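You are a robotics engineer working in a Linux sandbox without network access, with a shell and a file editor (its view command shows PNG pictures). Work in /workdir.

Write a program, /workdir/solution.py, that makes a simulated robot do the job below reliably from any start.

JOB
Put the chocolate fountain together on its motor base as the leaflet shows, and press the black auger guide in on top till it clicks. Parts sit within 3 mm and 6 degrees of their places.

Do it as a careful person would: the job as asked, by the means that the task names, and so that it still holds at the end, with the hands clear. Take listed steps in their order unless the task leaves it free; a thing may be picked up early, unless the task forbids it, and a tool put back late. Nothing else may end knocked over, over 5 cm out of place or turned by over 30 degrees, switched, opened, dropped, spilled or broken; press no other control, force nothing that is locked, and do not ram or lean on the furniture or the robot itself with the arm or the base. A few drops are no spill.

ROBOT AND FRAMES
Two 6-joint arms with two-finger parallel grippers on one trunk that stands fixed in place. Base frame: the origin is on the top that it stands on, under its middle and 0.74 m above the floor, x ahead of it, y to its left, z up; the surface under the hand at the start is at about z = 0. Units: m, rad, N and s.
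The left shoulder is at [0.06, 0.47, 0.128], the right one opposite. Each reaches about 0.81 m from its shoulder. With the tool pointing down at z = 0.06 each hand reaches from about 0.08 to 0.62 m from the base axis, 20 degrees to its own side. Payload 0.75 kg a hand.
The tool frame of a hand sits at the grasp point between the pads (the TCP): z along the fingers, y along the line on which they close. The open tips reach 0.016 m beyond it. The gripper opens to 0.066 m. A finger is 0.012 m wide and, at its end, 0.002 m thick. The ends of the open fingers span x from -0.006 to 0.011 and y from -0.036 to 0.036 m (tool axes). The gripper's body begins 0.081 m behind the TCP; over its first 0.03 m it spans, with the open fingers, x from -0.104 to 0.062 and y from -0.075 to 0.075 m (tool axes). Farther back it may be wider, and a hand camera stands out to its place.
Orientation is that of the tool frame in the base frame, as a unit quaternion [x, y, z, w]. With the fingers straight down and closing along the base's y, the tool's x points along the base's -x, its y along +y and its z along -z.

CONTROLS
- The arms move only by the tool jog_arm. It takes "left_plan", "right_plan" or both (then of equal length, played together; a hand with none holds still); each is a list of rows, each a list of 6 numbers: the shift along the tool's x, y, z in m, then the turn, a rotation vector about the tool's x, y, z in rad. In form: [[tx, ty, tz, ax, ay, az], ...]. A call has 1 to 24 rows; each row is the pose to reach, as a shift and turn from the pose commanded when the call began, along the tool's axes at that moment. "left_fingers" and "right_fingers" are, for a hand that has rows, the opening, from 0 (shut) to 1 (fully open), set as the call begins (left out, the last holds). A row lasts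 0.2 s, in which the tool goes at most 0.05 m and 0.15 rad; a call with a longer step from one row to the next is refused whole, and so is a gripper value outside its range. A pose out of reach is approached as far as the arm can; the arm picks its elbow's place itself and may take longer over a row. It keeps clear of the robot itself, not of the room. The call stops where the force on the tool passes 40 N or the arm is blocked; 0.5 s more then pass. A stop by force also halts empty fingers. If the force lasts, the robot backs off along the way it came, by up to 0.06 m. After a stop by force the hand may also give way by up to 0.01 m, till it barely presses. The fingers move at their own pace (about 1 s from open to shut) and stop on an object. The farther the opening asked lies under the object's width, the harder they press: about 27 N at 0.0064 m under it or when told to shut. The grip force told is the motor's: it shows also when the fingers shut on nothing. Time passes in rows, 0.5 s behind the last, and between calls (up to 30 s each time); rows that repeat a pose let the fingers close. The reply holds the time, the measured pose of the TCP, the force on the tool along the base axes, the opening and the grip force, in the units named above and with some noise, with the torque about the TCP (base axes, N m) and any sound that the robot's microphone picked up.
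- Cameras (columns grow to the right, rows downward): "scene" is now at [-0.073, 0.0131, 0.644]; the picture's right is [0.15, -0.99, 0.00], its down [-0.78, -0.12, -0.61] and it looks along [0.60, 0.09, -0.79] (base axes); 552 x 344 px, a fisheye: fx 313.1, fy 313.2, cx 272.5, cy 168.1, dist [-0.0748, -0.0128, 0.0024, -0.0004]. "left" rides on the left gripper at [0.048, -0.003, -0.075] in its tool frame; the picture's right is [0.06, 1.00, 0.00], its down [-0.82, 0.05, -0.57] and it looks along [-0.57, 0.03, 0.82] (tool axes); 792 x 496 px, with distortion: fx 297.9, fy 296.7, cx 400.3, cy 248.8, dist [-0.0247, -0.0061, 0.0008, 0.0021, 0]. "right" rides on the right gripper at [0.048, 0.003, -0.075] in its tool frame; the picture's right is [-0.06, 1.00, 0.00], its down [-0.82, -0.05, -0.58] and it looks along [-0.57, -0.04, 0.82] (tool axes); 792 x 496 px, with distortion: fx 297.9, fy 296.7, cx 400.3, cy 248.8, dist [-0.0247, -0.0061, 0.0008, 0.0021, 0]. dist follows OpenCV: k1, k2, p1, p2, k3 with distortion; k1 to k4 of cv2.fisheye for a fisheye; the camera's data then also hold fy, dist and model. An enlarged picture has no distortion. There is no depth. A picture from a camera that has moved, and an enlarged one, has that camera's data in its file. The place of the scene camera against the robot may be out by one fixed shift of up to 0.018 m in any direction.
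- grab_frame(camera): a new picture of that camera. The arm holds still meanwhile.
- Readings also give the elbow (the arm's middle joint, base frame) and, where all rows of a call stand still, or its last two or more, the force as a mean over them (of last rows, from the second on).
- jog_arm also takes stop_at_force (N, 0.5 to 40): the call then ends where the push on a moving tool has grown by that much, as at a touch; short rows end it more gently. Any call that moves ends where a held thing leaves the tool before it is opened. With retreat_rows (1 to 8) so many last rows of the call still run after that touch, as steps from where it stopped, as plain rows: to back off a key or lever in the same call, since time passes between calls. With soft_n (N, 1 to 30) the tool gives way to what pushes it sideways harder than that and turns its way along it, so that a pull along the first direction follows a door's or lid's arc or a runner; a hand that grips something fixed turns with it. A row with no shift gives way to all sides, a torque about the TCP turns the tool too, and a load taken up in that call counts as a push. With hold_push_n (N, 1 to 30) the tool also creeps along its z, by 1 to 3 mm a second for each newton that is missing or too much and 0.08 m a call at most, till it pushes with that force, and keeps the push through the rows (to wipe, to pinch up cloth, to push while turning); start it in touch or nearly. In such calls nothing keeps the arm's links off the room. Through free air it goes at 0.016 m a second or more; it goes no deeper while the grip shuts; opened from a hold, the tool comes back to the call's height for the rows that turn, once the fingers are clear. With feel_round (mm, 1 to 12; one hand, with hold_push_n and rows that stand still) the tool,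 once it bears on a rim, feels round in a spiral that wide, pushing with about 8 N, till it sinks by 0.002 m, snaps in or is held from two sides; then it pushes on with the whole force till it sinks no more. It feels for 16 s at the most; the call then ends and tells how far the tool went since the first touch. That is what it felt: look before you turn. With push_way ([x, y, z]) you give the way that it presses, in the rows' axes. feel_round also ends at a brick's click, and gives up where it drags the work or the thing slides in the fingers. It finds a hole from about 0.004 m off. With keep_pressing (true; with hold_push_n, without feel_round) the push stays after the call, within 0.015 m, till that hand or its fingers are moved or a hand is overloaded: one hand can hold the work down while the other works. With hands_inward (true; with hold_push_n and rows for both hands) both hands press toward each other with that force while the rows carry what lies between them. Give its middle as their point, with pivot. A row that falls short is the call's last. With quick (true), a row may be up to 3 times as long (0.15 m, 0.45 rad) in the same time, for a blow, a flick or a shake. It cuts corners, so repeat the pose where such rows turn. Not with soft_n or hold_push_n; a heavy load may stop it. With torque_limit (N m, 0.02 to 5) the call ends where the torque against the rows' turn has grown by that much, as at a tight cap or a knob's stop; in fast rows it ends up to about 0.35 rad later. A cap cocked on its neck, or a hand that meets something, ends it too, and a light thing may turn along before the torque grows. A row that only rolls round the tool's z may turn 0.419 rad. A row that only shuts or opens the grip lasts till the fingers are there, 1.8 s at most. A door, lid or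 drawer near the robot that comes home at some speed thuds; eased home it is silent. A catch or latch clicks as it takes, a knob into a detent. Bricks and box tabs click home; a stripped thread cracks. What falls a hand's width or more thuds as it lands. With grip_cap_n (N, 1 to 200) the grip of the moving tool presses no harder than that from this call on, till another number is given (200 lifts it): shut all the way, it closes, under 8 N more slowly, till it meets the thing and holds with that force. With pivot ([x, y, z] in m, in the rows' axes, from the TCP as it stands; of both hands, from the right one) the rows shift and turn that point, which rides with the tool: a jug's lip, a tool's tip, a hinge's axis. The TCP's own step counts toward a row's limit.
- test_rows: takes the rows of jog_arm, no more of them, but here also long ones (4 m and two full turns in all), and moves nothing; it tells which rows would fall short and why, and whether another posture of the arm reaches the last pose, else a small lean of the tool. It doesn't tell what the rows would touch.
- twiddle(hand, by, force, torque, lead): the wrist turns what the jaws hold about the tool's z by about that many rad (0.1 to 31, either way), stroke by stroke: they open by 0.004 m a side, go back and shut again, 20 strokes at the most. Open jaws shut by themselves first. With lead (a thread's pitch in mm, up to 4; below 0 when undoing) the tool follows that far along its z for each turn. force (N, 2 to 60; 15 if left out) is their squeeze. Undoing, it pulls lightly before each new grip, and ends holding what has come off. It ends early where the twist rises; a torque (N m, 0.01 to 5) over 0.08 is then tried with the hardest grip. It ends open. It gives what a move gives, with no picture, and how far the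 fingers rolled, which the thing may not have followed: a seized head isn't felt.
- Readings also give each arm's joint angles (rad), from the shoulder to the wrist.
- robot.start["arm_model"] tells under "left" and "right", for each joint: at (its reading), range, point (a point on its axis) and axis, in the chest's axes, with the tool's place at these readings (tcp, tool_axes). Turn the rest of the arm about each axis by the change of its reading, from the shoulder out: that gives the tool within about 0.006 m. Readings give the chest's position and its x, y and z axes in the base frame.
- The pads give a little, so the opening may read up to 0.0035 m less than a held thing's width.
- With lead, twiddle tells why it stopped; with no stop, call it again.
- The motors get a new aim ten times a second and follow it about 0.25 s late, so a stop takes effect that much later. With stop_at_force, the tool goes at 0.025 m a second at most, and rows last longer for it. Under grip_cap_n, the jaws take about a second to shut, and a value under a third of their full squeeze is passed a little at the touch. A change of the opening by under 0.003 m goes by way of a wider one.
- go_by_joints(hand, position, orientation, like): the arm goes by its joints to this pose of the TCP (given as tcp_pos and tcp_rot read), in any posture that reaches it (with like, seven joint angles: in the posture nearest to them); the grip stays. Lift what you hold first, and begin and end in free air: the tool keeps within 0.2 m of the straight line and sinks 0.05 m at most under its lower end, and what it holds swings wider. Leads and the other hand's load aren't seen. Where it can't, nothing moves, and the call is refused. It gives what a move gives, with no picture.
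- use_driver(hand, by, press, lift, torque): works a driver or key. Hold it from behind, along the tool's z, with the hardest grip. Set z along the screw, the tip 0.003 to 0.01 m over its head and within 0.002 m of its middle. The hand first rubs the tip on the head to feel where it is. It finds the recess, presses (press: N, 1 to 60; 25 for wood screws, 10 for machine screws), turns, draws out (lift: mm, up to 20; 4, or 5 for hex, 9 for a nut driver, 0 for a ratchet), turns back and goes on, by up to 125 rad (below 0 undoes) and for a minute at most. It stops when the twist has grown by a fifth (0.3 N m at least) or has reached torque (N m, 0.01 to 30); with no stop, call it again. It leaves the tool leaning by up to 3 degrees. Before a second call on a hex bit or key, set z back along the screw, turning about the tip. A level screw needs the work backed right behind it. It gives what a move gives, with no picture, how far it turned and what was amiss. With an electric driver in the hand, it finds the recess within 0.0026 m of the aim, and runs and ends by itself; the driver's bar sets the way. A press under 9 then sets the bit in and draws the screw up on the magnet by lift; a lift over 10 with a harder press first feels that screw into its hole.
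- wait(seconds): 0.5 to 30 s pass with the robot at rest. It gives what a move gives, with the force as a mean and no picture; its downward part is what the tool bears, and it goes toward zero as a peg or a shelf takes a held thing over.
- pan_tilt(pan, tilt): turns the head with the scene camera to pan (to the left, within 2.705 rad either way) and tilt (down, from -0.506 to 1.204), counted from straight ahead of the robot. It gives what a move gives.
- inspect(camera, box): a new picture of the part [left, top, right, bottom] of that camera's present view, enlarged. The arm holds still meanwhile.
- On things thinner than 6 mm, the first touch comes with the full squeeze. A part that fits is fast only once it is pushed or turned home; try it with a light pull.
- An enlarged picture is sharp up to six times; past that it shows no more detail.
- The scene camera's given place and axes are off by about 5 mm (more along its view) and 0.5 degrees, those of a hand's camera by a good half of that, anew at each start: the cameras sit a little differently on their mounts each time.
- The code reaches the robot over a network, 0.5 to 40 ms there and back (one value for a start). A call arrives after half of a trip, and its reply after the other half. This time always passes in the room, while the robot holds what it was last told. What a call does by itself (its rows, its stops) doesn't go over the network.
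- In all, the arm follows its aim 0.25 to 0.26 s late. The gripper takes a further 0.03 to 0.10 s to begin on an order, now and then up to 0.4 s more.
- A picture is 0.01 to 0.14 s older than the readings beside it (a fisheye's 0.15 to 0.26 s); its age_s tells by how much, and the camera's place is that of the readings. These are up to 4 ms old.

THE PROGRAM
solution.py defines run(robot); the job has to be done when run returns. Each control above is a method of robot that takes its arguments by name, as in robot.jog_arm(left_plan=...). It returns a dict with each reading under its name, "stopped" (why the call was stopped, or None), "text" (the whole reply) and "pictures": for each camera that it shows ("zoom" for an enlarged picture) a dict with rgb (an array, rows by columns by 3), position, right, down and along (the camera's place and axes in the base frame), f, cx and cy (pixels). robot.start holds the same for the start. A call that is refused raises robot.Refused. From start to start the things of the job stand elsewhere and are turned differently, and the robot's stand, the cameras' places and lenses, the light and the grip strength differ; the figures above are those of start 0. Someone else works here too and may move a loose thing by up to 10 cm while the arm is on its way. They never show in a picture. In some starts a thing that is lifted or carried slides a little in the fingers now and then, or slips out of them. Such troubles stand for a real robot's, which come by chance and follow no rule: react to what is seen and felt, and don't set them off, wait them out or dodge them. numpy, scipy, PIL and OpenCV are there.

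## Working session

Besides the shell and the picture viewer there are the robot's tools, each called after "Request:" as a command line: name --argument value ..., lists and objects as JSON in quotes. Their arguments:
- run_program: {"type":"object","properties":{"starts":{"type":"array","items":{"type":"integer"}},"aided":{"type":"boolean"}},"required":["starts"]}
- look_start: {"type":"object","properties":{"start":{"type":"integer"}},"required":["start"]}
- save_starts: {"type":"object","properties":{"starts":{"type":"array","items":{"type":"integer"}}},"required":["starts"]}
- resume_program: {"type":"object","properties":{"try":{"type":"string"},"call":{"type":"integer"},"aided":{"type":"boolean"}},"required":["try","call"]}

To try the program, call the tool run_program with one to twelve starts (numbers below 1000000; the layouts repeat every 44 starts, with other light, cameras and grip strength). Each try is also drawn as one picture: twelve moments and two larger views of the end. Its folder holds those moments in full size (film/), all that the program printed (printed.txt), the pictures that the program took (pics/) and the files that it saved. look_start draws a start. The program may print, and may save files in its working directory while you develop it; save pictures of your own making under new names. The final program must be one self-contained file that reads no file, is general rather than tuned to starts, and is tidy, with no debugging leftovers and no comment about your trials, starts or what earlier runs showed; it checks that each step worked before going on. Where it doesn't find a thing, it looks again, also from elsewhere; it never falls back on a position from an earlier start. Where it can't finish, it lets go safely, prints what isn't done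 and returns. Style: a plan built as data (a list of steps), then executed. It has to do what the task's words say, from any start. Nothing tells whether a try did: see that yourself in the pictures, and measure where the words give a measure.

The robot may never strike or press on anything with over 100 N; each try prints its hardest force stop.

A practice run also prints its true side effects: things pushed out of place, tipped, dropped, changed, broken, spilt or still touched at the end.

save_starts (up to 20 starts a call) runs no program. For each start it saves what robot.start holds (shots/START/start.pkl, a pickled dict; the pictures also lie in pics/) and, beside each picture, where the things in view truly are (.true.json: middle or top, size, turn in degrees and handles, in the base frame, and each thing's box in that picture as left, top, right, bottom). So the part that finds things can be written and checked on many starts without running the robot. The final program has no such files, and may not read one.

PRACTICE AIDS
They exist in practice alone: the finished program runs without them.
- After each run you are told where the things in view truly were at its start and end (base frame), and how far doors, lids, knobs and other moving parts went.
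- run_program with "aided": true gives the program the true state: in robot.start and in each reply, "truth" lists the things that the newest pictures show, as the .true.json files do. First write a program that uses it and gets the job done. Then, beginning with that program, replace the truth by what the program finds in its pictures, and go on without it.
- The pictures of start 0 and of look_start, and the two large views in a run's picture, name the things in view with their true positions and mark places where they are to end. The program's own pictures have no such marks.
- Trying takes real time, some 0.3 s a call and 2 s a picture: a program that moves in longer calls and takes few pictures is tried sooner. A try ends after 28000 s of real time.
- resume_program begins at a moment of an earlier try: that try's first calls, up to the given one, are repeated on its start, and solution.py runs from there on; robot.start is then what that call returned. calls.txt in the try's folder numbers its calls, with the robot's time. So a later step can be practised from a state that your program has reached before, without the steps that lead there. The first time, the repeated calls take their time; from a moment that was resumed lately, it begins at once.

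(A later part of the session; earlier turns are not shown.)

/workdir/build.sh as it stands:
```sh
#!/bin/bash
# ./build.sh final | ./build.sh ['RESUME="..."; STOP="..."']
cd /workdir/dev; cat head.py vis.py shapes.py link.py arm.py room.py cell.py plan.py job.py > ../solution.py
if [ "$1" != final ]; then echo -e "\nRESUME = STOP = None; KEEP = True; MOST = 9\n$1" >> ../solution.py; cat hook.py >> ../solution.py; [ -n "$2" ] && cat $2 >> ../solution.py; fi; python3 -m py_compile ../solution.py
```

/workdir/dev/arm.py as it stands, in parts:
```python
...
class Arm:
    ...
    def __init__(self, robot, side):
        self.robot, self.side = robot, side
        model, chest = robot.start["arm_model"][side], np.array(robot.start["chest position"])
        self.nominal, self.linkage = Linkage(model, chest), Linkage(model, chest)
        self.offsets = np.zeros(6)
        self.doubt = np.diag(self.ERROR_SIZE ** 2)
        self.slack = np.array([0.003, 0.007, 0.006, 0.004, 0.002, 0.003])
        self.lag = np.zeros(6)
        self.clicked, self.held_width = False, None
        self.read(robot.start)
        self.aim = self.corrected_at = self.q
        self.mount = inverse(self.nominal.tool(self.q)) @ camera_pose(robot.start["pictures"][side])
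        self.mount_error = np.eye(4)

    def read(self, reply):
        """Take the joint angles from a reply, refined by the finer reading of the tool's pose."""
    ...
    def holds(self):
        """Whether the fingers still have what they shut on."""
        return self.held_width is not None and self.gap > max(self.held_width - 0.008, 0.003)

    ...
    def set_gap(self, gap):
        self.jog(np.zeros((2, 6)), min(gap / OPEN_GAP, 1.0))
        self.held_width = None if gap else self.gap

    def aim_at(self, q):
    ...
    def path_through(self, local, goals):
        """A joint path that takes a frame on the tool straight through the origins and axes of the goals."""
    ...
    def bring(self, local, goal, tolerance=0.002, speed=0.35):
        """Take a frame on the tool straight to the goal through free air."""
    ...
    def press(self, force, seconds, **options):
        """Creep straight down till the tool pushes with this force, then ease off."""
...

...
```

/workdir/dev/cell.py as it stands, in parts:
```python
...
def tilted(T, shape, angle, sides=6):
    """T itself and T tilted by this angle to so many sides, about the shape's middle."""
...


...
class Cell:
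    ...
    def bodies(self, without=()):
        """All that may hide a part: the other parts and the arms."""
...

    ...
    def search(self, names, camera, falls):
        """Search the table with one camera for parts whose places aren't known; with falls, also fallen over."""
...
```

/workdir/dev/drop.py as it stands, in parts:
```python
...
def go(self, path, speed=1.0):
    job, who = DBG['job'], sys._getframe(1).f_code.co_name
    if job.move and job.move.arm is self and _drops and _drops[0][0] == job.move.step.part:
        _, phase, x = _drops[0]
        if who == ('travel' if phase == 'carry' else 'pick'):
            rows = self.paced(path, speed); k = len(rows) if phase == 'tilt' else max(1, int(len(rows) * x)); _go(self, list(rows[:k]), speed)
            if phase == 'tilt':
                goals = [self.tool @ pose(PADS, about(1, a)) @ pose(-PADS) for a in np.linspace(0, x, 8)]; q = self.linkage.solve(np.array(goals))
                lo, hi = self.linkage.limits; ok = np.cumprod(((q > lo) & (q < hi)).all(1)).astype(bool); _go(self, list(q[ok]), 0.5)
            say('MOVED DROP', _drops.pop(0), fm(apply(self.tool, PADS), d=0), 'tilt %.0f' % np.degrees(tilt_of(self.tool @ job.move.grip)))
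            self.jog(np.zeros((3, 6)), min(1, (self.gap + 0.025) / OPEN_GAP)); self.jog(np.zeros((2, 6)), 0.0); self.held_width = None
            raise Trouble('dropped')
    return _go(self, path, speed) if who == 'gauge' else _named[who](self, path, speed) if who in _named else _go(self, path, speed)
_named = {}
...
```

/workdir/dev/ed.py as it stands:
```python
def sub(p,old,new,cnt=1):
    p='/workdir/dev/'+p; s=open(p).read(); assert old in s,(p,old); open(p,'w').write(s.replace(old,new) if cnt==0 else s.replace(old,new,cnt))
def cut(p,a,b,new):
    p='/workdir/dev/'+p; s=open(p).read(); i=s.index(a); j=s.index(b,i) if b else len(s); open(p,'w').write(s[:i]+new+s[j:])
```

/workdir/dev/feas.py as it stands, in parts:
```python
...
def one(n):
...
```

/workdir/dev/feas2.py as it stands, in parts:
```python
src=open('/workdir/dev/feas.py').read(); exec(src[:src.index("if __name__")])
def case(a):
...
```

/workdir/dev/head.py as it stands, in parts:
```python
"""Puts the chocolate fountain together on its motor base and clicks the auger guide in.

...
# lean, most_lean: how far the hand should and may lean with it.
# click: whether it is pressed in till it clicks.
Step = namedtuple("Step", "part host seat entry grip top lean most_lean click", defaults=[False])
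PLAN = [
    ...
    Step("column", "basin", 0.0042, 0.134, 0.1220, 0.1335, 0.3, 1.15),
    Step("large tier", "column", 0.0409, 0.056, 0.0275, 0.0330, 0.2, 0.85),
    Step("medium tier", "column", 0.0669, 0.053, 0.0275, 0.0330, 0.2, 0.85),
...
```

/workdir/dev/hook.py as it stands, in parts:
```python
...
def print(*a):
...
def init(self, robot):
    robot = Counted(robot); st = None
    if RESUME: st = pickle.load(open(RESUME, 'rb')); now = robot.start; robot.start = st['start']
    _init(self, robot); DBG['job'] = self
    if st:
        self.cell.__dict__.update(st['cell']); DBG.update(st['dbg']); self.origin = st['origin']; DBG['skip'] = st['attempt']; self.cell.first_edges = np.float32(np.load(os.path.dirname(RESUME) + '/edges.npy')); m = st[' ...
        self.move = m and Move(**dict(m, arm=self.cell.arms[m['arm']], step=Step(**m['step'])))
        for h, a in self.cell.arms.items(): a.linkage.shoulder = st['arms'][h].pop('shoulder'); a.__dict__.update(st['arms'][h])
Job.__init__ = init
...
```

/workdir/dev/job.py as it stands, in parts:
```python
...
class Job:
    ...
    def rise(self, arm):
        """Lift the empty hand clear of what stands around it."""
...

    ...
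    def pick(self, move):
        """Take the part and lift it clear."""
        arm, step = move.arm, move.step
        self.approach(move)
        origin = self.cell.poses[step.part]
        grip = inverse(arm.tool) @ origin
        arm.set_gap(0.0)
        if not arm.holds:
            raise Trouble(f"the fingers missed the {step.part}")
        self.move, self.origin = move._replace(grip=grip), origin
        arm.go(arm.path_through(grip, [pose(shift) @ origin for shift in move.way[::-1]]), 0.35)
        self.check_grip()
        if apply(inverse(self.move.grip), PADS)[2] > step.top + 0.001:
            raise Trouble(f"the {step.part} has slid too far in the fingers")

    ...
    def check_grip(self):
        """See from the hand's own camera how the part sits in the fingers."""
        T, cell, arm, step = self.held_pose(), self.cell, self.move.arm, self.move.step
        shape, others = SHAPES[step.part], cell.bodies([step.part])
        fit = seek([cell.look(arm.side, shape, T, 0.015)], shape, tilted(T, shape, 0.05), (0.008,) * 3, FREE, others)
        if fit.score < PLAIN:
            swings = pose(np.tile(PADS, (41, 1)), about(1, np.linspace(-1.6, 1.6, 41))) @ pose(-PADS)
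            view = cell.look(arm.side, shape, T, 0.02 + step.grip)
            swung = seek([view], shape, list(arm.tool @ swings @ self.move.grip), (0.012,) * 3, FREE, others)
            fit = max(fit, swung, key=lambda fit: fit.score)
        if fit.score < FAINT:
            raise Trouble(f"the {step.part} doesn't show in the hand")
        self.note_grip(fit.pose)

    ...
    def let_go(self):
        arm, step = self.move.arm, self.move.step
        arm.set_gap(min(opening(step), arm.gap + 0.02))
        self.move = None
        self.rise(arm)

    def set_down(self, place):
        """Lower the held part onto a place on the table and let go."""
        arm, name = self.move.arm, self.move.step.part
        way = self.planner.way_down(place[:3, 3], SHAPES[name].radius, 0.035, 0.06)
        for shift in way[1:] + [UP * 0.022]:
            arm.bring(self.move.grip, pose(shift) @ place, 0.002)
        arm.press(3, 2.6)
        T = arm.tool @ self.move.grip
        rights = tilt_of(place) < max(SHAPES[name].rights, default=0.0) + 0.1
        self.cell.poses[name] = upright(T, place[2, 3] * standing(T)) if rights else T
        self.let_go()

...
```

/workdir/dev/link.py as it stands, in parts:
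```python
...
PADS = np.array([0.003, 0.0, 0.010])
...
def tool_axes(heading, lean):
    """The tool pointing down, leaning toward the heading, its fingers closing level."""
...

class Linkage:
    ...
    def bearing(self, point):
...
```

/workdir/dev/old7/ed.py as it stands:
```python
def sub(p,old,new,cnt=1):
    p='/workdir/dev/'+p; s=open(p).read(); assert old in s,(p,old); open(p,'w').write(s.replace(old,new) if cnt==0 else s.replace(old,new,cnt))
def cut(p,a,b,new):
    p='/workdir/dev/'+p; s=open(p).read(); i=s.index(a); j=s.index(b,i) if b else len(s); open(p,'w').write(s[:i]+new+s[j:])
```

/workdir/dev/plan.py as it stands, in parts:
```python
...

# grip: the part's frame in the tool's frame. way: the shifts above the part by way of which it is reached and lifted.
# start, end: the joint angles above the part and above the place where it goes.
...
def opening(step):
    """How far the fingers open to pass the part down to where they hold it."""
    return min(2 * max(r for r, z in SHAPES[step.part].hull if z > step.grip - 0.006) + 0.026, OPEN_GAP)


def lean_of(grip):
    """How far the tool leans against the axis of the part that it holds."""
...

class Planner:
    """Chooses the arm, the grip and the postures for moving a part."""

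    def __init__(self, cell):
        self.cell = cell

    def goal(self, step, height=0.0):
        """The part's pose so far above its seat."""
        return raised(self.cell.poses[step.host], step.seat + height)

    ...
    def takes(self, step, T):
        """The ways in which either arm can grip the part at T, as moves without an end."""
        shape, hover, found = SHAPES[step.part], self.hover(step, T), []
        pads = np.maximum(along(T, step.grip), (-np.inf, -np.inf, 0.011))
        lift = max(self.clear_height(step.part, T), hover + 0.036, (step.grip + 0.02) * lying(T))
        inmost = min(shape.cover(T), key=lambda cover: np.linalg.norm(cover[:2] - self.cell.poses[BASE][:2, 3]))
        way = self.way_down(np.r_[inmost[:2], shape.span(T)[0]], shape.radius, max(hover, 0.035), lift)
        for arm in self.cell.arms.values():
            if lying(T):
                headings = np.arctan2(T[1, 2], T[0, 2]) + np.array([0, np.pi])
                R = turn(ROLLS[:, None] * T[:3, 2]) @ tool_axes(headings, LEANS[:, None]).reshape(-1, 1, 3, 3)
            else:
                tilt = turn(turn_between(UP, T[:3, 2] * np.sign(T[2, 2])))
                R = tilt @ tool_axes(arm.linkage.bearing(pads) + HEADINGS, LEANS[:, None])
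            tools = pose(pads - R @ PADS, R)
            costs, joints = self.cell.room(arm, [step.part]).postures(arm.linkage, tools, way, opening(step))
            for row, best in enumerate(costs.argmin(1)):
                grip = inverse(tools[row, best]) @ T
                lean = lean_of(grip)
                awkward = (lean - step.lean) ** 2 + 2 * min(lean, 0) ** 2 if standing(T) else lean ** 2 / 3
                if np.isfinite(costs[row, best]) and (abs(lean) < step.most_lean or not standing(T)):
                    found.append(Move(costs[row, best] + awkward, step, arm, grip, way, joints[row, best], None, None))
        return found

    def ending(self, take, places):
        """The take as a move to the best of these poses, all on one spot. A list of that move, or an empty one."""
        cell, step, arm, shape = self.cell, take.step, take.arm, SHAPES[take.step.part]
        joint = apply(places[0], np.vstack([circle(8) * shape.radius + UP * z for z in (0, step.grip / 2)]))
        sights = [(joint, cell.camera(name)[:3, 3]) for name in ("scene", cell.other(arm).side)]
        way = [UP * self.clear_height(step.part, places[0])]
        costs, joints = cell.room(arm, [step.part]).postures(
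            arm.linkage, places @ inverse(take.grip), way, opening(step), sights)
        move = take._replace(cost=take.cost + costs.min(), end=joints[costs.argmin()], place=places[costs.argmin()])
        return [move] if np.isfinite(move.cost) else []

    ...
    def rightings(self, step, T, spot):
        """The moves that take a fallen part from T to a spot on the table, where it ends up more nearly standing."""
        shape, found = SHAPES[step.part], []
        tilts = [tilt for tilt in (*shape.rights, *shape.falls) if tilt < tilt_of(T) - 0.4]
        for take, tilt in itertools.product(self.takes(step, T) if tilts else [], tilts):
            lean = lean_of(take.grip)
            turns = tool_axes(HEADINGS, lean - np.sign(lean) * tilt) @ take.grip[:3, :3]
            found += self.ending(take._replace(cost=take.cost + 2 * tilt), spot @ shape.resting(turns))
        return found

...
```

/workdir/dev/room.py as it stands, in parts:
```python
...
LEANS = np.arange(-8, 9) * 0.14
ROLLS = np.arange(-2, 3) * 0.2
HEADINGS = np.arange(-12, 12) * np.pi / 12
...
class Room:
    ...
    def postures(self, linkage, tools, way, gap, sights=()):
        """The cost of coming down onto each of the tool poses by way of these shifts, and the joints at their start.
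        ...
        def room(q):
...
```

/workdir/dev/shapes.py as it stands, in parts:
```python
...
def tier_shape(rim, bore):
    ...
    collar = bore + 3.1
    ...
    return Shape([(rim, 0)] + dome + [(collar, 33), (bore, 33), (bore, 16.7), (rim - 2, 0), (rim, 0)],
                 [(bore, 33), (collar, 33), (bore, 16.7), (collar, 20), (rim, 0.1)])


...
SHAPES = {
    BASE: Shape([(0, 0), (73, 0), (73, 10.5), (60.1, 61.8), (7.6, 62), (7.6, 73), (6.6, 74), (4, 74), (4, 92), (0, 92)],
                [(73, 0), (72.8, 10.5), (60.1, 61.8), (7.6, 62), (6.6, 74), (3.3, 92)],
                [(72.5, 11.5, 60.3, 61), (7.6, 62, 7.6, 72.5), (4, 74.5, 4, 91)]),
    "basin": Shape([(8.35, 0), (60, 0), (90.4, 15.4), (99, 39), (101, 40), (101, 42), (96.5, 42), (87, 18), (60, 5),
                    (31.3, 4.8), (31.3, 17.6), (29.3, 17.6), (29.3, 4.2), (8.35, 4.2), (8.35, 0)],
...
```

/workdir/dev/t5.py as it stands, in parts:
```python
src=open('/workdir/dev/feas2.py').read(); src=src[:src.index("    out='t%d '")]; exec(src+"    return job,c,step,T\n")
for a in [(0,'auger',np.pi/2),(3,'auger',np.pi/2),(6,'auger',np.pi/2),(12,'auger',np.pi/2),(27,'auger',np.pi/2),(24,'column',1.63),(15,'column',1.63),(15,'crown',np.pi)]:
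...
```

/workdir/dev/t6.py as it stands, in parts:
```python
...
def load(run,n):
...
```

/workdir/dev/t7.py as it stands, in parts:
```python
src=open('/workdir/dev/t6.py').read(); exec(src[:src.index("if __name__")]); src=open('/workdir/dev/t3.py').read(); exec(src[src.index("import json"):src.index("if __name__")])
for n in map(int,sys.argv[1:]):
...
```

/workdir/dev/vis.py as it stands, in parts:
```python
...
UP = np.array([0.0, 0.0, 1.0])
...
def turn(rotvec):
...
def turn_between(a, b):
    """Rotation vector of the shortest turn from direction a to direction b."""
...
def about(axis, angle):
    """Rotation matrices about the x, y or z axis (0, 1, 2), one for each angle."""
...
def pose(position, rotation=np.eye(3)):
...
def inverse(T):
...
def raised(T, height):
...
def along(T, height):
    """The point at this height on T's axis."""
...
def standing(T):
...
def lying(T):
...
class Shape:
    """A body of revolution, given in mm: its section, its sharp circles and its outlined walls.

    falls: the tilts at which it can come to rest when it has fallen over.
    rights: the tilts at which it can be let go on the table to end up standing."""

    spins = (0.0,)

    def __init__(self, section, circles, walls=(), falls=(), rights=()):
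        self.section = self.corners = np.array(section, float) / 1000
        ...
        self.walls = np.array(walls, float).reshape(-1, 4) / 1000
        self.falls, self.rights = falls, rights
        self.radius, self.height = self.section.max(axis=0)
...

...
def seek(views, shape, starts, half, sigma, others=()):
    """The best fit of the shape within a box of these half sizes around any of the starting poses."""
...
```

```bash
cd /workdir; python3 - <<'EOF'
import pickle,glob
st=pickle.load(open(sorted(glob.glob('runs/034_start50/state_*.pkl'),key=lambda f:int(f.split('_')[-1][:-4]))[-1],'rb'))
print(st['dbg']['truth']['medium tier'])
EOF
grep -E "move medium" runs/034_start50/dbg.txt; sed -n '/c43[0-9]/,/c45[0-9] TROUBLE/p' runs/034_start46/dbg.txt | cut -c1-180 | tail -22; grep -h "left the tool" runs/*/dbg.txt | grep -c STOPPED; for f in runs/0{2[4-9],3[014]}*/dbg.txt; do grep -H -B3 -A1 "STOPPED.*left the tool" $f | python3 -c "
import sys,re
L=[l.rstrip() for l in sys.stdin]
for i,l in enumerate(L):
    if 'STOPPED' in l: print(l.split('/')[1], re.search(r'row \d+',l)[0], '|', re.sub(r'^.*?c\d+ +','',L[i-1])[:60], '| THUD' if i+1<len(L) and 'thud' in L[i+1] else '')
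"; done; python3 mont.py /tmp/m.png 1 900 runs/034_start50/film/11*
```

```text
{'name': 'medium tier', 'centre': [0.424, 0.037, 0.017], 'size': [0.116, 0.116, 0.033], 'yaw': -108.0, 'tilt': 180, 'foot_top_z': [0.0, 0.033]}
c272 move medium tier 0.13 left [-0.99 0.73 0.91 -0.00 1.22 0.00] [-1.19 -0.01 1.42 0.01 1.45 -0.03] [0 0 60] lean 16
c431 #146 look_before_grip small tier score 0.82 n418 moved [-0.1 -0.2 0.4 0.3 -0.2]
c432   fingers right 0.000 gap [46.2]
c433   right pick miss [-0.2 2.7 -0.6 3.6 -0.4] F [-1.0 -0.1 -4.9] gap [46.2]
c435 #147 check_grip small tier score 0.74 n364 moved [0.2 1.5 -0.7 0.9 -0.8]
c435   pads at [0.6 -0.6 27.4] up 1.000
c437   right travel miss [4.2 -3.1 5.8 4.1 -9.5] F [-6.1 -10.7 -5.5] gap [46.2]
c438   aim_at gauge moved [0.9 1.8 -0.1] F [-6.1 -10.7 -5.5] [-6.7 -13.8 -8.2] dt 0.7
c440   gauge 3 [5.9 7.9 2.8 1.9 1.0 3.6] q [1.02 0.63 0.57 0.10 1.36 -0.20] lead [0.2 -24.0 -5.5 0.4 -3.8 -1.7]
c442 #148 check_grip small tier score 0.81 n370 moved [-0.9 -0.7 0.1 0.7 1.9]
c442   pads at [-0.5 -0.2 27.3] up 1.000
c446 #150 sight small tier score 0.79 n630 moved [-1.9 0.3 -0.5 6.3 6.5] sd [0.5 0.5 0.4] SEAT [-5.8 6.6 76.2 -0.5 22.4] ERR [0.6 0.6 -0.4] tilt 1 A [-0.5 0.1 2.0] [0.0 0.0 0.0] [-
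c447   right bring miss [-1.0 0.7 3.8 7.0 -2.0] F [9.0 14.0 5.3] gap [46.2]
c448   right bring miss [-0.3 -1.0 -1.3 5.6 -0.9] F [9.5 13.0 4.5] gap [46.2]
c449   right land miss [1.4 0.1 1.3 -6.4 -1.7] F [8.7 13.3 4.7] gap [46.2]
c450   right land miss [-1.6 1.9 -11.0 -11.0 8.7] F [3.5 3.2 2.1] gap [46.2]
c450 TROUBLE Trouble: something is in the right hand's way.
14
024_start10 row 10 | fingers 0.0 gap [63.6] 
026_start10 row 9 | fingers 0.0 gap [63.6] 
026_start10 row 6 | right land miss [0.9 -0.7 -0.8 -2.5 -0.0] F [6.3 16.9 1.2] g 
026_start10 row 10 | MOVED fountain column [0.277, 0.168, 0.196] [0.273, 0.168, 0 
026_start16 row 9 | fingers 0.0 gap [51.2] 
026_start16 row 11 | fingers 0.0 gap [56.4] 
028_start25 row 8 | fingers left 0.000 gap [55.0] 
031_start1 row 10 | fingers left 0.000 gap [63.6] 
031_start1 row 15 | fingers right 0.000 gap [40.3] 
034_start46 row 9 | fingers right 0.000 gap [51.5] 
034_start49 row 8 | fingers right 0.000 gap [55.9] 
034_start50 row 6 | right land miss [0.8 0.3 -4.1 0.9 -2.9] F [0.9 0.0 1.2] gap  
034_start50 row 11 | pads at [-0.7 -0.9 26.4] up 1.000 | THUD
034_start51 row 10 | pads at [1.3 -0.1 13.5] up 1.000 | THUD
```

View /tmp/m.png

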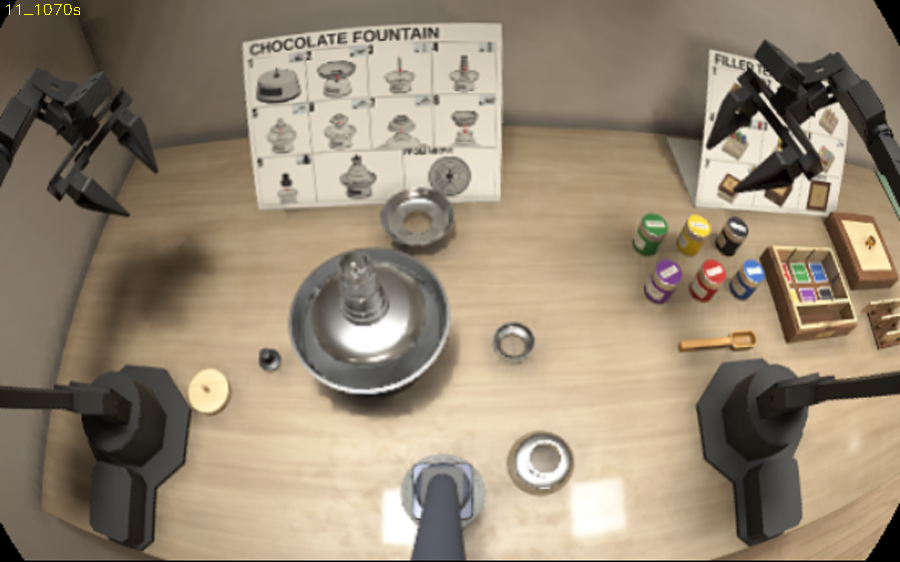

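```bash
cd /workdir/dev; cat > /tmp/e.py <<'EOF'
exec(open('ed.py').read())
sub('head.py', '''# click: whether it is pressed in till it clicks.
Step = namedtuple("Step", "part host seat entry grip top lean most_lean click", defaults=[False])''', '''# click: whether it is pressed in till it clicks. pinch: whether it is held by its rim instead, to be turned over.
Step = namedtuple("Step", "part host seat entry grip top lean most_lean click pinch", defaults=[False, False])''')
sub('vis.py', '''    rights: the tilts at which it can be let go on the table to end up standing."""
''', '''    rights: the tilts at which it can be let go on the table to end up standing.
    brim: the radius, height and slant of a wall by which it can be pinched when it is upside down."""
''')
sub('vis.py', "falls=(), rights=()):", "falls=(), rights=(), brim=None):")
sub('vis.py', "self.falls, self.rights = falls, rights", "self.falls, self.rights, self.brim = falls, rights, brim")
sub('shapes.py', """(collar, 20), (rim, 0.1)])
""", """(collar, 20), (rim, 0.1)],
                 falls=[np.pi], rights=[0.8, 0.95, 1.1], brim=(*dome[1], np.arctan2(rim - dome[1][0], 7)))
""")
sub('arm.py', "self.clicked, self.held_width = False, None", "self.clicked, self.least_gap = False, np.inf")
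sub('arm.py', """            self.held_width = None

""", """            self.least_gap = np.inf

""")
sub('arm.py', "return self.held_width is not None and self.gap > max(self.held_width - 0.008, 0.003)", "return self.gap > self.least_gap")
sub('arm.py', """        self.held_width = None if gap else self.gap
""", '''        self.least_gap = np.inf

    def shut(self, thin):
        """Shut the fingers on a part. The opening doesn't tell whether they have a thin one."""
        self.set_gap(0.0)
        self.least_gap = -np.inf if thin else max(self.gap - 0.008, 0.003)
''')
sub('job.py', "arm.set_gap(0.0)", "arm.shut(step.pinch)")
sub('job.py', """            swings = pose(np.tile(PADS, (41, 1)), about(1, np.linspace(-1.6, 1.6, 41))) @ pose(-PADS)
""", """            turns = about(0 if step.pinch else 1, np.linspace(-1.6, 1.6, 41))
            swings = pose(np.tile(PADS, (len(turns), 1)), turns) @ pose(-PADS)
""")
sub('job.py', """        self.move = None
        self.rise(arm)
""", """        self.move = None
        if step.pinch:
            arm.go(arm.path_through(np.eye(4), [arm.tool @ pose(UP * -0.045)]), 0.2)
        self.rise(arm)
""")
sub('plan.py', '''where they hold it."""
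''', '''where they hold it."""
    if step.pinch:
        return 0.036
''')
cut('plan.py', "class Planner:", '    """Chooses', '''def grasps(step, T, linkage):
    """Tool poses for gripping the part at T. Those in one row differ only by a turn about the part's axis."""
    pads = np.maximum(along(T, step.grip), (-np.inf, -np.inf, 0.011))
    if step.pinch:
        radius, height, slant = SHAPES[step.part].brim
        walls = T[:3, :3] @ about(2, HEADINGS)
        pads = T[:3, 3] + walls @ (radius - 1, 0, height - 1) / 1000
        R = walls @ about(1, -slant) @ about(2, np.array([[-np.pi / 2], [np.pi / 2]]))
    elif lying(T):
        headings = np.arctan2(T[1, 2], T[0, 2]) + np.array([0, np.pi])
        R = turn(ROLLS[:, None] * T[:3, 2]) @ tool_axes(headings, LEANS[:, None]).reshape(-1, 1, 3, 3)
    else:
        tilt = turn(turn_between(UP, T[:3, 2] * np.sign(T[2, 2])))
        R = tilt @ tool_axes(linkage.bearing(pads) + HEADINGS, LEANS[:, None])
    return pose(pads - R @ PADS, R)


class Planner:
''')
sub('plan.py', """        pads = np.maximum(along(T, step.grip), (-np.inf, -np.inf, 0.011))
        lift = max(""", """        step = step._replace(pinch=bool(shape.brim) and T[2, 2] < 0)
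        lift = max(""")
cut('plan.py', "            if lying(T):\n                headings", "            costs, joints = self.cell.room(arm, [step.part]).postures(arm.linkage, tools", "            tools = grasps(step, T, arm.linkage)\n")
sub('plan.py', """            lean = lean_of(take.grip)
            turns = tool_axes(HEADINGS, lean - np.sign(lean) * tilt) @ take.grip[:3, :3]
""", """            turns = about(2, HEADINGS) @ about(1, tilt) @ about(2, -np.arctan2(take.grip[2, 1], take.grip[2, 0]))
""")
sub('drop.py', "self.held_width = None", "self.least_gap = np.inf")
sub('hook.py', "a.__dict__.update(st['arms'][h])", "a.__dict__.update(st['arms'][h]); a.__dict__.pop('held_width', None)")
EOF
python3 /tmp/e.py; ls ../runs/034_start50/state* ../runs/031_start21/state* | tr '\n' ' '; cat > /tmp/t.py <<'EOF'
import sys
src=open('/workdir/dev/feas2.py').read(); exec(src[:src.rindex("if __name__")])
for n in ('small tier','large tier'): print(SHAPES[n].brim)
from multiprocessing import Pool
with Pool(2) as p: print('\n'.join(p.map(case,[(n,k,np.pi) for k in ('large tier','medium tier','small tier') for n in (0,6,8,13,22,3)]+[(3,'crown',np.pi),(4,'column',1.63),(5,'auger guide',1.94)],1)))
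EOF
time python3 /tmp/t.py
```

```text
../runs/031_start21/state_109.pkl ../runs/031_start21/state_176.pkl ../runs/031_start21/state_255.pkl ../runs/031_start21/state_27.pkl ../runs/031_start21/state_324.pkl ../runs/031_start21/state_387.pkl ../runs/031_start21/state_411.pkl ../runs/031_start21/state_479.pkl ../runs/031_start21/state_551.pkl ../runs/031_start21/state_624.pkl ../runs/031_start21/state_77.pkl ../runs/034_start50/state_126.pkl ../runs/034_start50/state_214.pkl ../runs/034_start50/state_24.pkl ../runs/034_start50/state_251.pkl ../runs/034_start50/state_268.pkl ../runs/034_start50/state_292.pkl ../runs/034_start50/state_370.pkl ../runs/034_start50/state_447.pkl ../runs/034_start50/state_525.pkl ../runs/034_start50/state_604.pkl ../runs/034_start50/state_680.pkl ../runs/034_start50/state_74.pkl (41.79, 7, np.float64(0.42995902298279304))
(65.51249999999999, 7, np.float64(0.7474182891289648))
 0 large tier  3.14 at [ 0.38 -0.23] d391 t4 det R7.2/-180>63 dir L0.9/+40 1s
 6 large tier  3.14 at [ 0.39 -0.2 ] d337 t4 det R7.3/-180>54 dir L0.7/+24 3s
 8 large tier  3.14 at [ 0.34 -0.26] d518 t4 det L6.8/-180>46 dir L0.9/+0 1s
13 large tier  3.14 at [ 0.42 -0.17] d352 t4 det L7.2/-180>63 dir R1.8/+40 0s
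22 large tier  3.14 at [ 0.4  -0.28] d421 t2 det R6.4/-180>54 dir L0.5/+40 0s
 3 large tier  3.14 at [ 0.51 -0.29] d431 t2 det R7.1/-180>63 dir L0.7/+24 1s
 0 medium tier 3.14 at [0.5  0.05] d227 t4 det R6.9/-180>54 dir L1.2/+40 1s
 6 medium tier 3.14 at [0.35 0.01] d159 t2 det R7.6/-180>63 dir R0.8/+32 0s
 8 medium tier 3.14 at [ 0.38 -0.07] d405 t4 det L6.7/+180>54 dir L0.3/-8 1s
13 medium tier 3.14 at [0.54 0.06] d298 t4 det L7.0/-180>63 dir L0.7/+32 1s
22 medium tier 3.14 at [ 0.4  -0.03] d173 t3 det R6.7/-180>63 dir L0.2/+16 1s
 3 medium tier 3.14 at [ 0.45 -0.12] d278 t3 det R7.1/-180>63 dir R0.3/+24 0s
 0 small tier  3.14 at [ 0.13 -0.21] d398 t4 --- 1s
 6 small tier  3.14 at [ 0.05 -0.13] d270 t4 --- 1s
 8 small tier  3.14 at [ 0.21 -0.08] d295 t4 --- 1s
13 small tier  3.14 at [ 0.   -0.22] d429 t4 --- 1s
22 small tier  3.14 at [ 0.11 -0.22] d423 t4 --- 1s
 3 small tier  3.14 at [ 0.29 -0.22] d264 t2 --- 1s
 3 crown       3.14 at [-0.11 -0.08] d353 t0 --- 1s
 4 column      1.63 at [0.16 0.3 ] d319 t16 det L0.7/+45>0 dir L0.1/+32 1s
 5 auger guide 1.94 at [ 0.24 -0.19] d249 t33 det R3.1/-55>17 dir R1.5/+32 2s
real	0m11.901s
user	0m20.628s
sys	0m0.465s
```

```bash
cd /workdir/dev; cat > /tmp/t.py <<'EOF'
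import sys
src=open('/workdir/dev/feas2.py').read(); exec(src[:src.rindex("if __name__")])
sh=SHAPES['small tier']; old=Shape.resting
for slant,up in ((0.43,0.01),(0.43,0.02),(0.43,0.035),(0.54,0),(0.54,0.01),(0.54,0.02)):
    sh.brim=(41.8,7,slant); Shape.resting=lambda s,t:pose(UP*up)@old(s,t)
    print(slant,up,[case((n,'small tier',np.pi)).split(' t')[-1][:18] for n in (0,6,8,13,22,3)])
EOF
python3 /tmp/t.py
```

```text
0.43 0.01 ['4 det R7.5/-180>63', '4 det L8.2/-180>63', '4 det R7.4/+180>63', '4 det R7.6/-180>63', '4 det R7.1/+180>63', '2 det R7.6/-180>63']
0.43 0.02 ['4 det R7.1/-180>63', '4 det L7.8/-180>63', '4 det R6.9/+180>63', '4 det R7.0/-180>63', '4 det R6.6/+180>63', '2 det R7.2/-180>63']
0.43 0.035 ['4 det R6.9/-180>63', '4 det R7.6/-180>63', '4 det R6.9/+180>63', '4 det R6.9/-180>63', '4 det R6.5/+180>63', '2 det R7.0/-180>54']
0.54 0 ['4 det R7.4/-180>63', '4 det L8.5/-180>63', '4 det R7.3/-180>63', '4 det R7.4/-180>63', '4 det R7.1/-180>63', '2 det R7.6/+180>63']
0.54 0.01 ['4 det R7.0/-180>63', '4 det L7.9/-180>63', '4 det R7.0/-180>63', '4 det R7.0/-180>63', '4 det R6.6/-180>63', '2 det R7.4/+180>63']
0.54 0.02 ['4 det R6.9/-180>63', '4 det L7.5/-180>63', '4 det R7.0/-180>63', '4 det R7.0/-180>63', '4 det R6.6/-180>63', '2 det R7.1/-180>63']
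```

```bash
cd /workdir/dev; cat > /tmp/e.py <<'EOF'
exec(open('ed.py').read())
sub('plan.py', """        costs, joints = cell.room(arm, [step.part]).postures(
            arm.linkage, places @ inverse(take.grip), way, opening(step), sights)
""", """        tools = raised(places, LOW * step.pinch) @ inverse(take.grip)
        costs, joints = cell.room(arm, [step.part]).postures(arm.linkage, tools, way, opening(step), sights)
""")
sub('plan.py', "# grip: the part's frame in the tool's frame.", "# The height from which a part is eased onto the table. A pinched one is let go there, to keep the hand off the table.\nLOW = 0.02\n\n# grip: the part's frame in the tool's frame.")
sub('job.py', """[UP * 0.022]:
            arm.bring(self.move.grip, pose(shift) @ place, 0.002)
        arm.press(3, 2.6)
""", """[UP * LOW]:
            arm.bring(self.move.grip, pose(shift) @ place, 0.002)
        if not self.move.step.pinch:
            arm.press(3, 2.6)
""")
EOF
python3 /tmp/e.py; cd ..; ./build.sh 'RESUME={50:"034_start50/state_292",21:"031_start21/state_411"}; MOST=3; STOP={50:"small tier",21:"crown"}[int(re.search(r"start(\d+)", __import__("os").getcwd())[1])]'; cd dev; cat > /tmp/t.py <<'EOF'
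# do standing tiers get confused with upside-down ones?
import sys,glob
src=open('/workdir/dev/t6.py').read(); exec(src[:src.index("if __name__")])
import re
out=[]
for run in ('034_start46','034_start47','034_start48','034_start50','031_start21','031_start18'):
    seen=set()
    for l in open(f'/workdir/runs/{run}/dbg.txt'):
        m=re.search(r'#(\d+) confirm (\w+ tier) score ([\d.]+)',l)
        if m and m[2] not in seen and float(m[3])>0.5:
            seen.add(m[2]); d,v,c=load(run,int(m[1])); sh=SHAPES[m[2]]
            f=seek([v],sh,[tilted(d['starts'][0],sh,np.pi,1)[1]],d['half'],d['sigma'],c.bodies()); out.append('%s %s/%.2f'%(m[2][0],m[3],f.score))
print(out)
EOF
python3 /tmp/t.py
```

```text
['l 0.66/0.23', 'm 0.74/0.23', 's 0.95/0.33', 'l 0.65/0.23', 'm 0.74/0.25', 's 0.82/0.26', 'l 0.63/0.23', 'm 0.72/0.25', 's 0.84/0.28', 'l 0.70/0.25', 'm 0.80/0.30', 's 0.89/0.34', 'l 0.64/0.23', 'm 0.83/0.22', 's 0.84/0.24', 'l 0.67/0.25', 'm 0.83/0.30', 's 0.89/0.28']
```

Request:
resume_program --try "034_start50" --call 292 --aided true

```text
start 50: the program ran to its end; ended at 1079 s after 501 calls; force stops 0; side effects: none; picture: runs/035_start50/film.png
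truly, at the start (base frame, m): fountain motor base middle [0.21, 0.09, 0.046], turned 107.0 degrees; fountain basin middle [0.344, 0.31, 0.021], turned -85.0 degrees; auger middle [0.132, 0.34, 0.083], turned -82.0 degrees; fountain column middle [0.04, 0.215, 0.074], turned 64.0 degrees; large tier middle [0.374, -0.194, 0.017], turned -3.0 degrees; medium tier middle [0.388, -0.035, 0.017], turned -97.0 degrees; small tier middle [0.042, -0.127, 0.017], turned 19.0 degrees; crown middle [0.212, -0.099, 0.011], turned -73.0 degrees; auger guide middle [0.186, 0.246, 0.017], turned -85.0 degrees; leaflet middle [0.567, 0.111, 0.133], turned -90.0 degrees; auger stand middle [0.132, 0.34, 0.015], turned -82.0 degrees; purple tea tin middle [0.295, -0.34, 0.03], turned -65.0 degrees; green tea tin middle [0.385, -0.34, 0.03], turned -92.0 degrees
truly, at the end (base frame, m): fountain motor base middle [0.21, 0.09, 0.046], turned 107.0 degrees; fountain basin middle [0.21, 0.09, 0.083], turned -115.0 degrees; auger middle [0.21, 0.089, 0.145], turned -53.0 degrees; fountain column middle [0.211, 0.09, 0.14], turned 62.0 degrees; large tier middle [0.211, 0.089, 0.124], turned 71.0 degrees; medium tier middle [0.394, -0.014, 0.017], turned 137.0 degrees; small tier middle [0.042, -0.127, 0.017], turned 19.0 degrees; crown middle [0.212, -0.099, 0.011], turned -73.0 degrees; auger guide middle [0.186, 0.246, 0.017], turned -85.0 degrees; purple tea tin middle [0.295, -0.34, 0.03], turned -65.0 degrees; leaflet middle [0.569, 0.112, 0.133], turned -89.0 degrees; red tea tin middle [0.295, -0.425, 0.03], turned -74.0 degrees; green tea tin middle [0.385, -0.34, 0.03], turned -92.0 degrees; yellow tea tin middle [0.385, -0.425, 0.03], turned -101.0 degrees; tea scoop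 middle [0.195, -0.43, 0.009], turned -90.0 degrees; blue tea tin middle [0.295, -0.51, 0.03], turned -83.0 degrees
Trouble: the left arm didn't get there: stopped in row 9 (left hand): the held thing left the tool; the commanded pose is now the measured one.
Trouble: the medium tier is out of reach.
Trouble: the left arm didn't get there: stopped in row 14 (left hand): the held thing left the tool; the commanded pose is now the measured one.
```

```bash
cd /workdir; grep -vE "confirm (auger|small|large|crown)| go miss|aim_at|gauge|follow|train|travel" runs/035_start50/dbg.txt | cut -c1-175 | awk '!/candidates medium tier 1 /' | head -90
```

```text
c292 ===== again state_292 real 334s cpu 1s {'left': '[11 -2 2 -10 7 -21]', 'right': '[9 -6 6 -27 28 -25]'}
c295   fingers left 0.066 gap [65.6]
c306 #117 candidates medium tier 97 14s 0.78[424 43]179 true [0.424, 0.037, 0.017]
c307 #118 confirm medium tier score 0.69 n265 moved [1.7 -0.0 -1.7 -0.2 -0.9] at [426 43 11] tilt 179
c307 #119 confirm medium tier score 0.23 n310 moved [0.8 -0.2 -0.4 -0.2 0.9] at [425 42 12] tilt 1
c308 move medium tier 7.48 left [-0.68 0.31 1.68 -0.53 0.73 -0.62] [-1.43 0.78 1.11 1.57 1.15 -0.29] [0 0 78] lean -180
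c317 #121 look_before_grip medium tier score 0.69 n273 moved [-1.2 -0.3 5.0 -14.8 -4.7]
c318   fingers left 0.036 gap [35.7]
c319   left bring miss [-0.0 0.4 -1.7 1.5 -6.0] F [6.8 -4.8 -0.6] gap [35.7]
c321 #122 look_before_grip medium tier score 0.68 n260 moved [-0.1 -0.1 0.1 2.1 -2.3]
c322   left approach miss [-1.5 -1.2 0.5 -3.4 2.7] F [1.3 -0.6 2.9] gap [35.7]
c324 #123 look_before_grip medium tier score 0.60 n199 moved [0.4 -1.0 -0.9 -0.1 -8.3]
c325   left land miss [-0.4 0.3 -1.0 3.6 3.6] F [0.9 0.0 3.2] gap [35.7]
c327 #124 look_before_grip medium tier score 0.59 n202 moved [0.1 0.2 0.2 1.2 -0.7]
c328   fingers left 0.000 gap [3.7]
c329   left pick miss [3.3 -1.4 3.8 -11.2 -3.4] F [-0.6 0.7 -6.4] gap [3.7]
c331 #125 check_grip medium tier score 0.65 n173 moved [-2.3 0.9 2.0 -16.1 -30.3]
c331   pads at [13.0 48.8 6.3] up -0.999
c338 #126 check_grip medium tier score 0.72 n192 moved [2.2 2.6 0.5 21.3 25.3]
c338   pads at [10.3 49.9 3.6] up 0.386
c339   left bring miss [-0.5 1.0 -0.1 0.2 -0.2] F [-1.7 11.5 2.0] gap [3.1]
c340   fingers left 0.023 gap [23.1]
c341 MOVED medium tier [0.377, -0.129, 0.019] [0.379, -0.129, 0.017] tilt 180
c341   left let_go miss [1.1 -0.2 -3.4 1.9 7.5] F [1.0 -10.1 -3.5] gap [23.1]
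c344   fingers left 0.066 gap [66.0]
c350 #135 confirm medium tier score 0.26 n347 moved [10.1 -3.9 0.6 0.1 0.4] at [366 -121 17] tilt 0
c350 #136 confirm medium tier score 0.20 n270 moved [9.5 -4.1 0.1 0.2 -0.4] at [366 -121 17] tilt 180
c356 #138 candidates medium tier 97 15s 0.78[380 -123]179 true [0.379, -0.129, 0.017]
c357 #139 confirm medium tier score 0.82 n269 moved [1.6 -0.5 -1.6 -2.0 -2.2] at [381 -124 13] tilt 179
c357 #140 confirm medium tier score 0.22 n342 moved [0.9 -1.2 0.6 -0.9 -1.1] at [381 -124 15] tilt 1
c357 move medium tier 7.25 left [-0.92 0.70 1.02 -0.42 0.97 -0.78] [-1.44 0.96 0.75 1.49 1.16 -0.10] [0 0 78] lean -180
c363 #141 look_before_grip medium tier score 0.73 n271 moved [0.2 0.3 0.7 -4.1 -3.9]
c364   fingers left 0.036 gap [36.0]
c365   left bring miss [-1.1 0.3 -0.2 0.9 1.4] F [7.9 -11.0 -2.1] gap [36.0]
c367 #142 look_before_grip medium tier score 0.72 n259 moved [-0.3 -0.0 0.2 -0.4 -2.3]
c368   left approach miss [3.3 1.2 -2.0 2.4 3.2] F [1.1 -1.2 2.7] gap [36.0]
c370 #143 look_before_grip medium tier score 0.64 n197 moved [0.4 -0.3 -0.1 1.8 3.8]
c371   left land miss [-0.0 -0.8 1.0 -8.4 -2.2] F [-0.7 2.0 2.5] gap [36.0]
c373 #144 look_before_grip medium tier score 0.63 n186 moved [-0.3 -0.1 -0.1 -0.6 -0.6]
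c374 MOVED medium tier [0.379, -0.129, 0.017] [0.382, -0.129, 0.018] tilt 176
c374   fingers left 0.000 gap [2.4]
c375   left pick miss [-5.2 -3.8 3.2 -7.7 9.5] F [-1.4 1.6 -5.0] gap [2.4]
c377 #145 check_grip medium tier score 0.67 n167 moved [5.8 3.1 -0.4 -16.2 45.2]
c377   pads at [3.9 50.4 6.1] up -0.999
c384 #146 check_grip medium tier score 0.69 n181 moved [2.9 -0.3 0.1 6.0 26.9]
c384   pads at [3.5 51.5 2.0] up 0.394
c385   left bring miss [0.2 1.4 -1.1 -0.9 -2.9] F [0.5 -1.7 2.3] gap [2.4]
c386   fingers left 0.022 gap [22.4]
c387   left let_go miss [0.8 0.0 -1.8 0.6 0.8] F [1.8 -12.8 -3.7] gap [22.4]
c390   fingers left 0.066 gap [65.6]
c396 #155 confirm medium tier score 0.21 n347 moved [-9.0 3.6 -0.4 -0.1 -0.1] at [346 -154 16] tilt 0
c396 #156 confirm medium tier score 0.12 n272 moved [-12.6 -7.4 -0.1 0.0 -0.3] at [343 -165 16] tilt 180
c402 #158 candidates medium tier 97 16s 0.73[324 -149]179 true [0.323, -0.155, 0.017]
c403 #159 confirm medium tier score 0.81 n273 moved [1.7 -0.4 -1.7 -3.9 -0.6] at [326 -150 13] tilt 179
c403 #160 confirm medium tier score 0.24 n355 moved [-0.1 0.1 0.5 -0.6 -1.6] at [324 -149 15] tilt 1
c403 move medium tier 7.26 left [-0.98 0.77 0.89 -0.48 1.10 -0.63] [-1.44 0.96 0.75 1.49 1.16 -0.10] [0 0 78] lean -180
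c409 #161 look_before_grip medium tier score 0.77 n268 moved [-0.4 0.4 0.2 -5.3 -1.9]
c410   fingers left 0.036 gap [35.7]
c411   left bring miss [2.7 0.8 1.1 -1.0 -1.9] F [7.8 -13.5 -1.1] gap [35.7]
c413 #162 look_before_grip medium tier score 0.73 n266 moved [-0.2 -0.1 0.3 -1.0 -2.5]
c414   left approach miss [-0.4 -0.5 -3.2 2.5 -1.4] F [0.9 0.1 2.0] gap [35.7]
c416 #163 look_before_grip medium tier score 0.66 n190 moved [0.1 -0.3 -0.2 1.9 2.4]
c417   left land miss [1.3 -0.5 2.2 -6.8 -2.5] F [-4.2 5.0 0.3] gap [35.7]
c419 #164 look_before_grip medium tier score 0.65 n180 moved [-0.1 0.0 0.0 0.6 -0.1]
c420   left land miss [-1.0 1.9 -1.6 6.4 5.4] F [0.8 -2.8 2.1] gap [35.7]
c422 #165 look_before_grip medium tier score 0.66 n193 moved [-0.1 0.4 -0.1 -0.5 -2.1]
c423   left land miss [0.2 -0.8 1.0 0.5 -3.7] F [1.7 -3.8 2.4] gap [35.7]
c425 #166 look_before_grip medium tier score 0.64 n179 moved [0.3 -0.4 0.1 0.4 2.0]
c426 MOVED medium tier [0.323, -0.155, 0.017] [0.323, -0.153, 0.018] tilt 176
c426   fingers left 0.000 gap [2.4]
c427 STOPPED jog_arm stopped in row 9 (left hand): the held thing left the tool
c428 TROUBLE Trouble: the left arm didn't get there: stopped in row 9 (left hand): the held thing left the tool; the commanded pose is now the measured one.
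c428 ===== again state_428 real 603s cpu 59s {'left': '[11 -0 4 -7 8 -23]', 'right': '[9 -6 6 -27 28 -25]'}
c431   fingers left 0.066 gap [66.0]
c437 #175 confirm medium tier score 0.11 n276 moved [-12.2 -8.6 -0.3 0.3 0.7] at [313 -158 13] tilt 180
c437 #176 confirm medium tier score 0.10 n355 moved [-1.7 -12.5 -0.6 0.1 -0.0] at [324 -162 12] tilt 0
c443 #178 candidates medium tier 97 15s 0.70[318 -179]179 true [0.316, -0.184, 0.017]
c444 #179 confirm medium tier score 0.80 n272 moved [1.2 -0.5 -1.1 -3.4 -1.1] at [320 -179 13] tilt 179
c444 #180 confirm medium tier score 0.21 n350 moved [-0.5 0.2 1.0 -0.6 -1.0] at [318 -179 15] tilt 1
c445 move medium tier 7.40 left [-1.01 0.91 0.63 -0.44 1.20 -0.72] [-1.44 0.96 0.75 1.49 1.16 -0.10] [0 0 78] lean -180
c451 #182 look_before_grip medium tier score 0.73 n267 moved [0.1 0.2 -0.7 -5.5 -2.2]
c452   fingers left 0.036 gap [36.0]
c453   left bring miss [0.4 1.4 -3.3 3.5 0.6] F [10.8 -16.0 0.7] gap [36.0]
c455 #183 look_before_grip medium tier score 0.75 n262 moved [0.0 -0.3 0.2 0.5 -1.3]
c456   left approach miss [0.4 -0.1 -0.8 5.9 2.5] F [0.3 -0.4 1.9] gap [36.0]
c458 #184 look_before_grip medium tier score 0.68 n199 moved [0.1 0.2 -0.0 2.8 1.0]
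c459   fingers left 0.000 gap [2.4]
c460   left pick miss [-0.2 -1.8 9.9 -19.9 -5.8] F [0.8 0.4 -5.0] gap [2.4]
c462 #185 check_grip medium tier score 0.64 n177 moved [-0.2 2.0 1.5 -44.8 -1.0]
c462   pads at [-14.3 48.3 4.9] up -1.000
```

```bash
cd /workdir; ls runs/035_start50/film; sed -n 338,342p runs/035_start50/calls.txt; grep -E "MOVED|TEXT|STOPPED" runs/035_start50/dbg.txt | cut -c1-150; python3 mont.py /tmp/m.png 3 520 runs/035_start50/dbg/{124,125,126}_0.jpg runs/035_start50/film/0[1-3]*
```

```text
00_0s.png
01_35s.png
02_74s.png
03_127s.png
04_185s.png
05_260s.png
06_369s.png
07_507s.png
08_663s.png
09_827s.png
10_972s.png
11_1079s.png
338 394.6 s inspect
339 396.6 s jog_arm
340 398.2 s jog_arm
341 400.7 s jog_arm
342 406.1 s jog_arm
c341 MOVED medium tier [0.377, -0.129, 0.019] [0.379, -0.129, 0.017] tilt 180
c374 MOVED medium tier [0.379, -0.129, 0.017] [0.382, -0.129, 0.018] tilt 176
c426 MOVED medium tier [0.323, -0.155, 0.017] [0.323, -0.153, 0.018] tilt 176
c427 STOPPED jog_arm stopped in row 9 (left hand): the held thing left the tool
c474 MOVED medium tier [0.368, -0.165, 0.025] [0.373, -0.147, 0.017] tilt 180
c694 MOVED medium tier [0.336, -0.157, 0.017] [0.339, -0.157, 0.019] tilt 175
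c792 STOPPED jog_arm stopped in row 14 (left hand): the held thing left the tool
```

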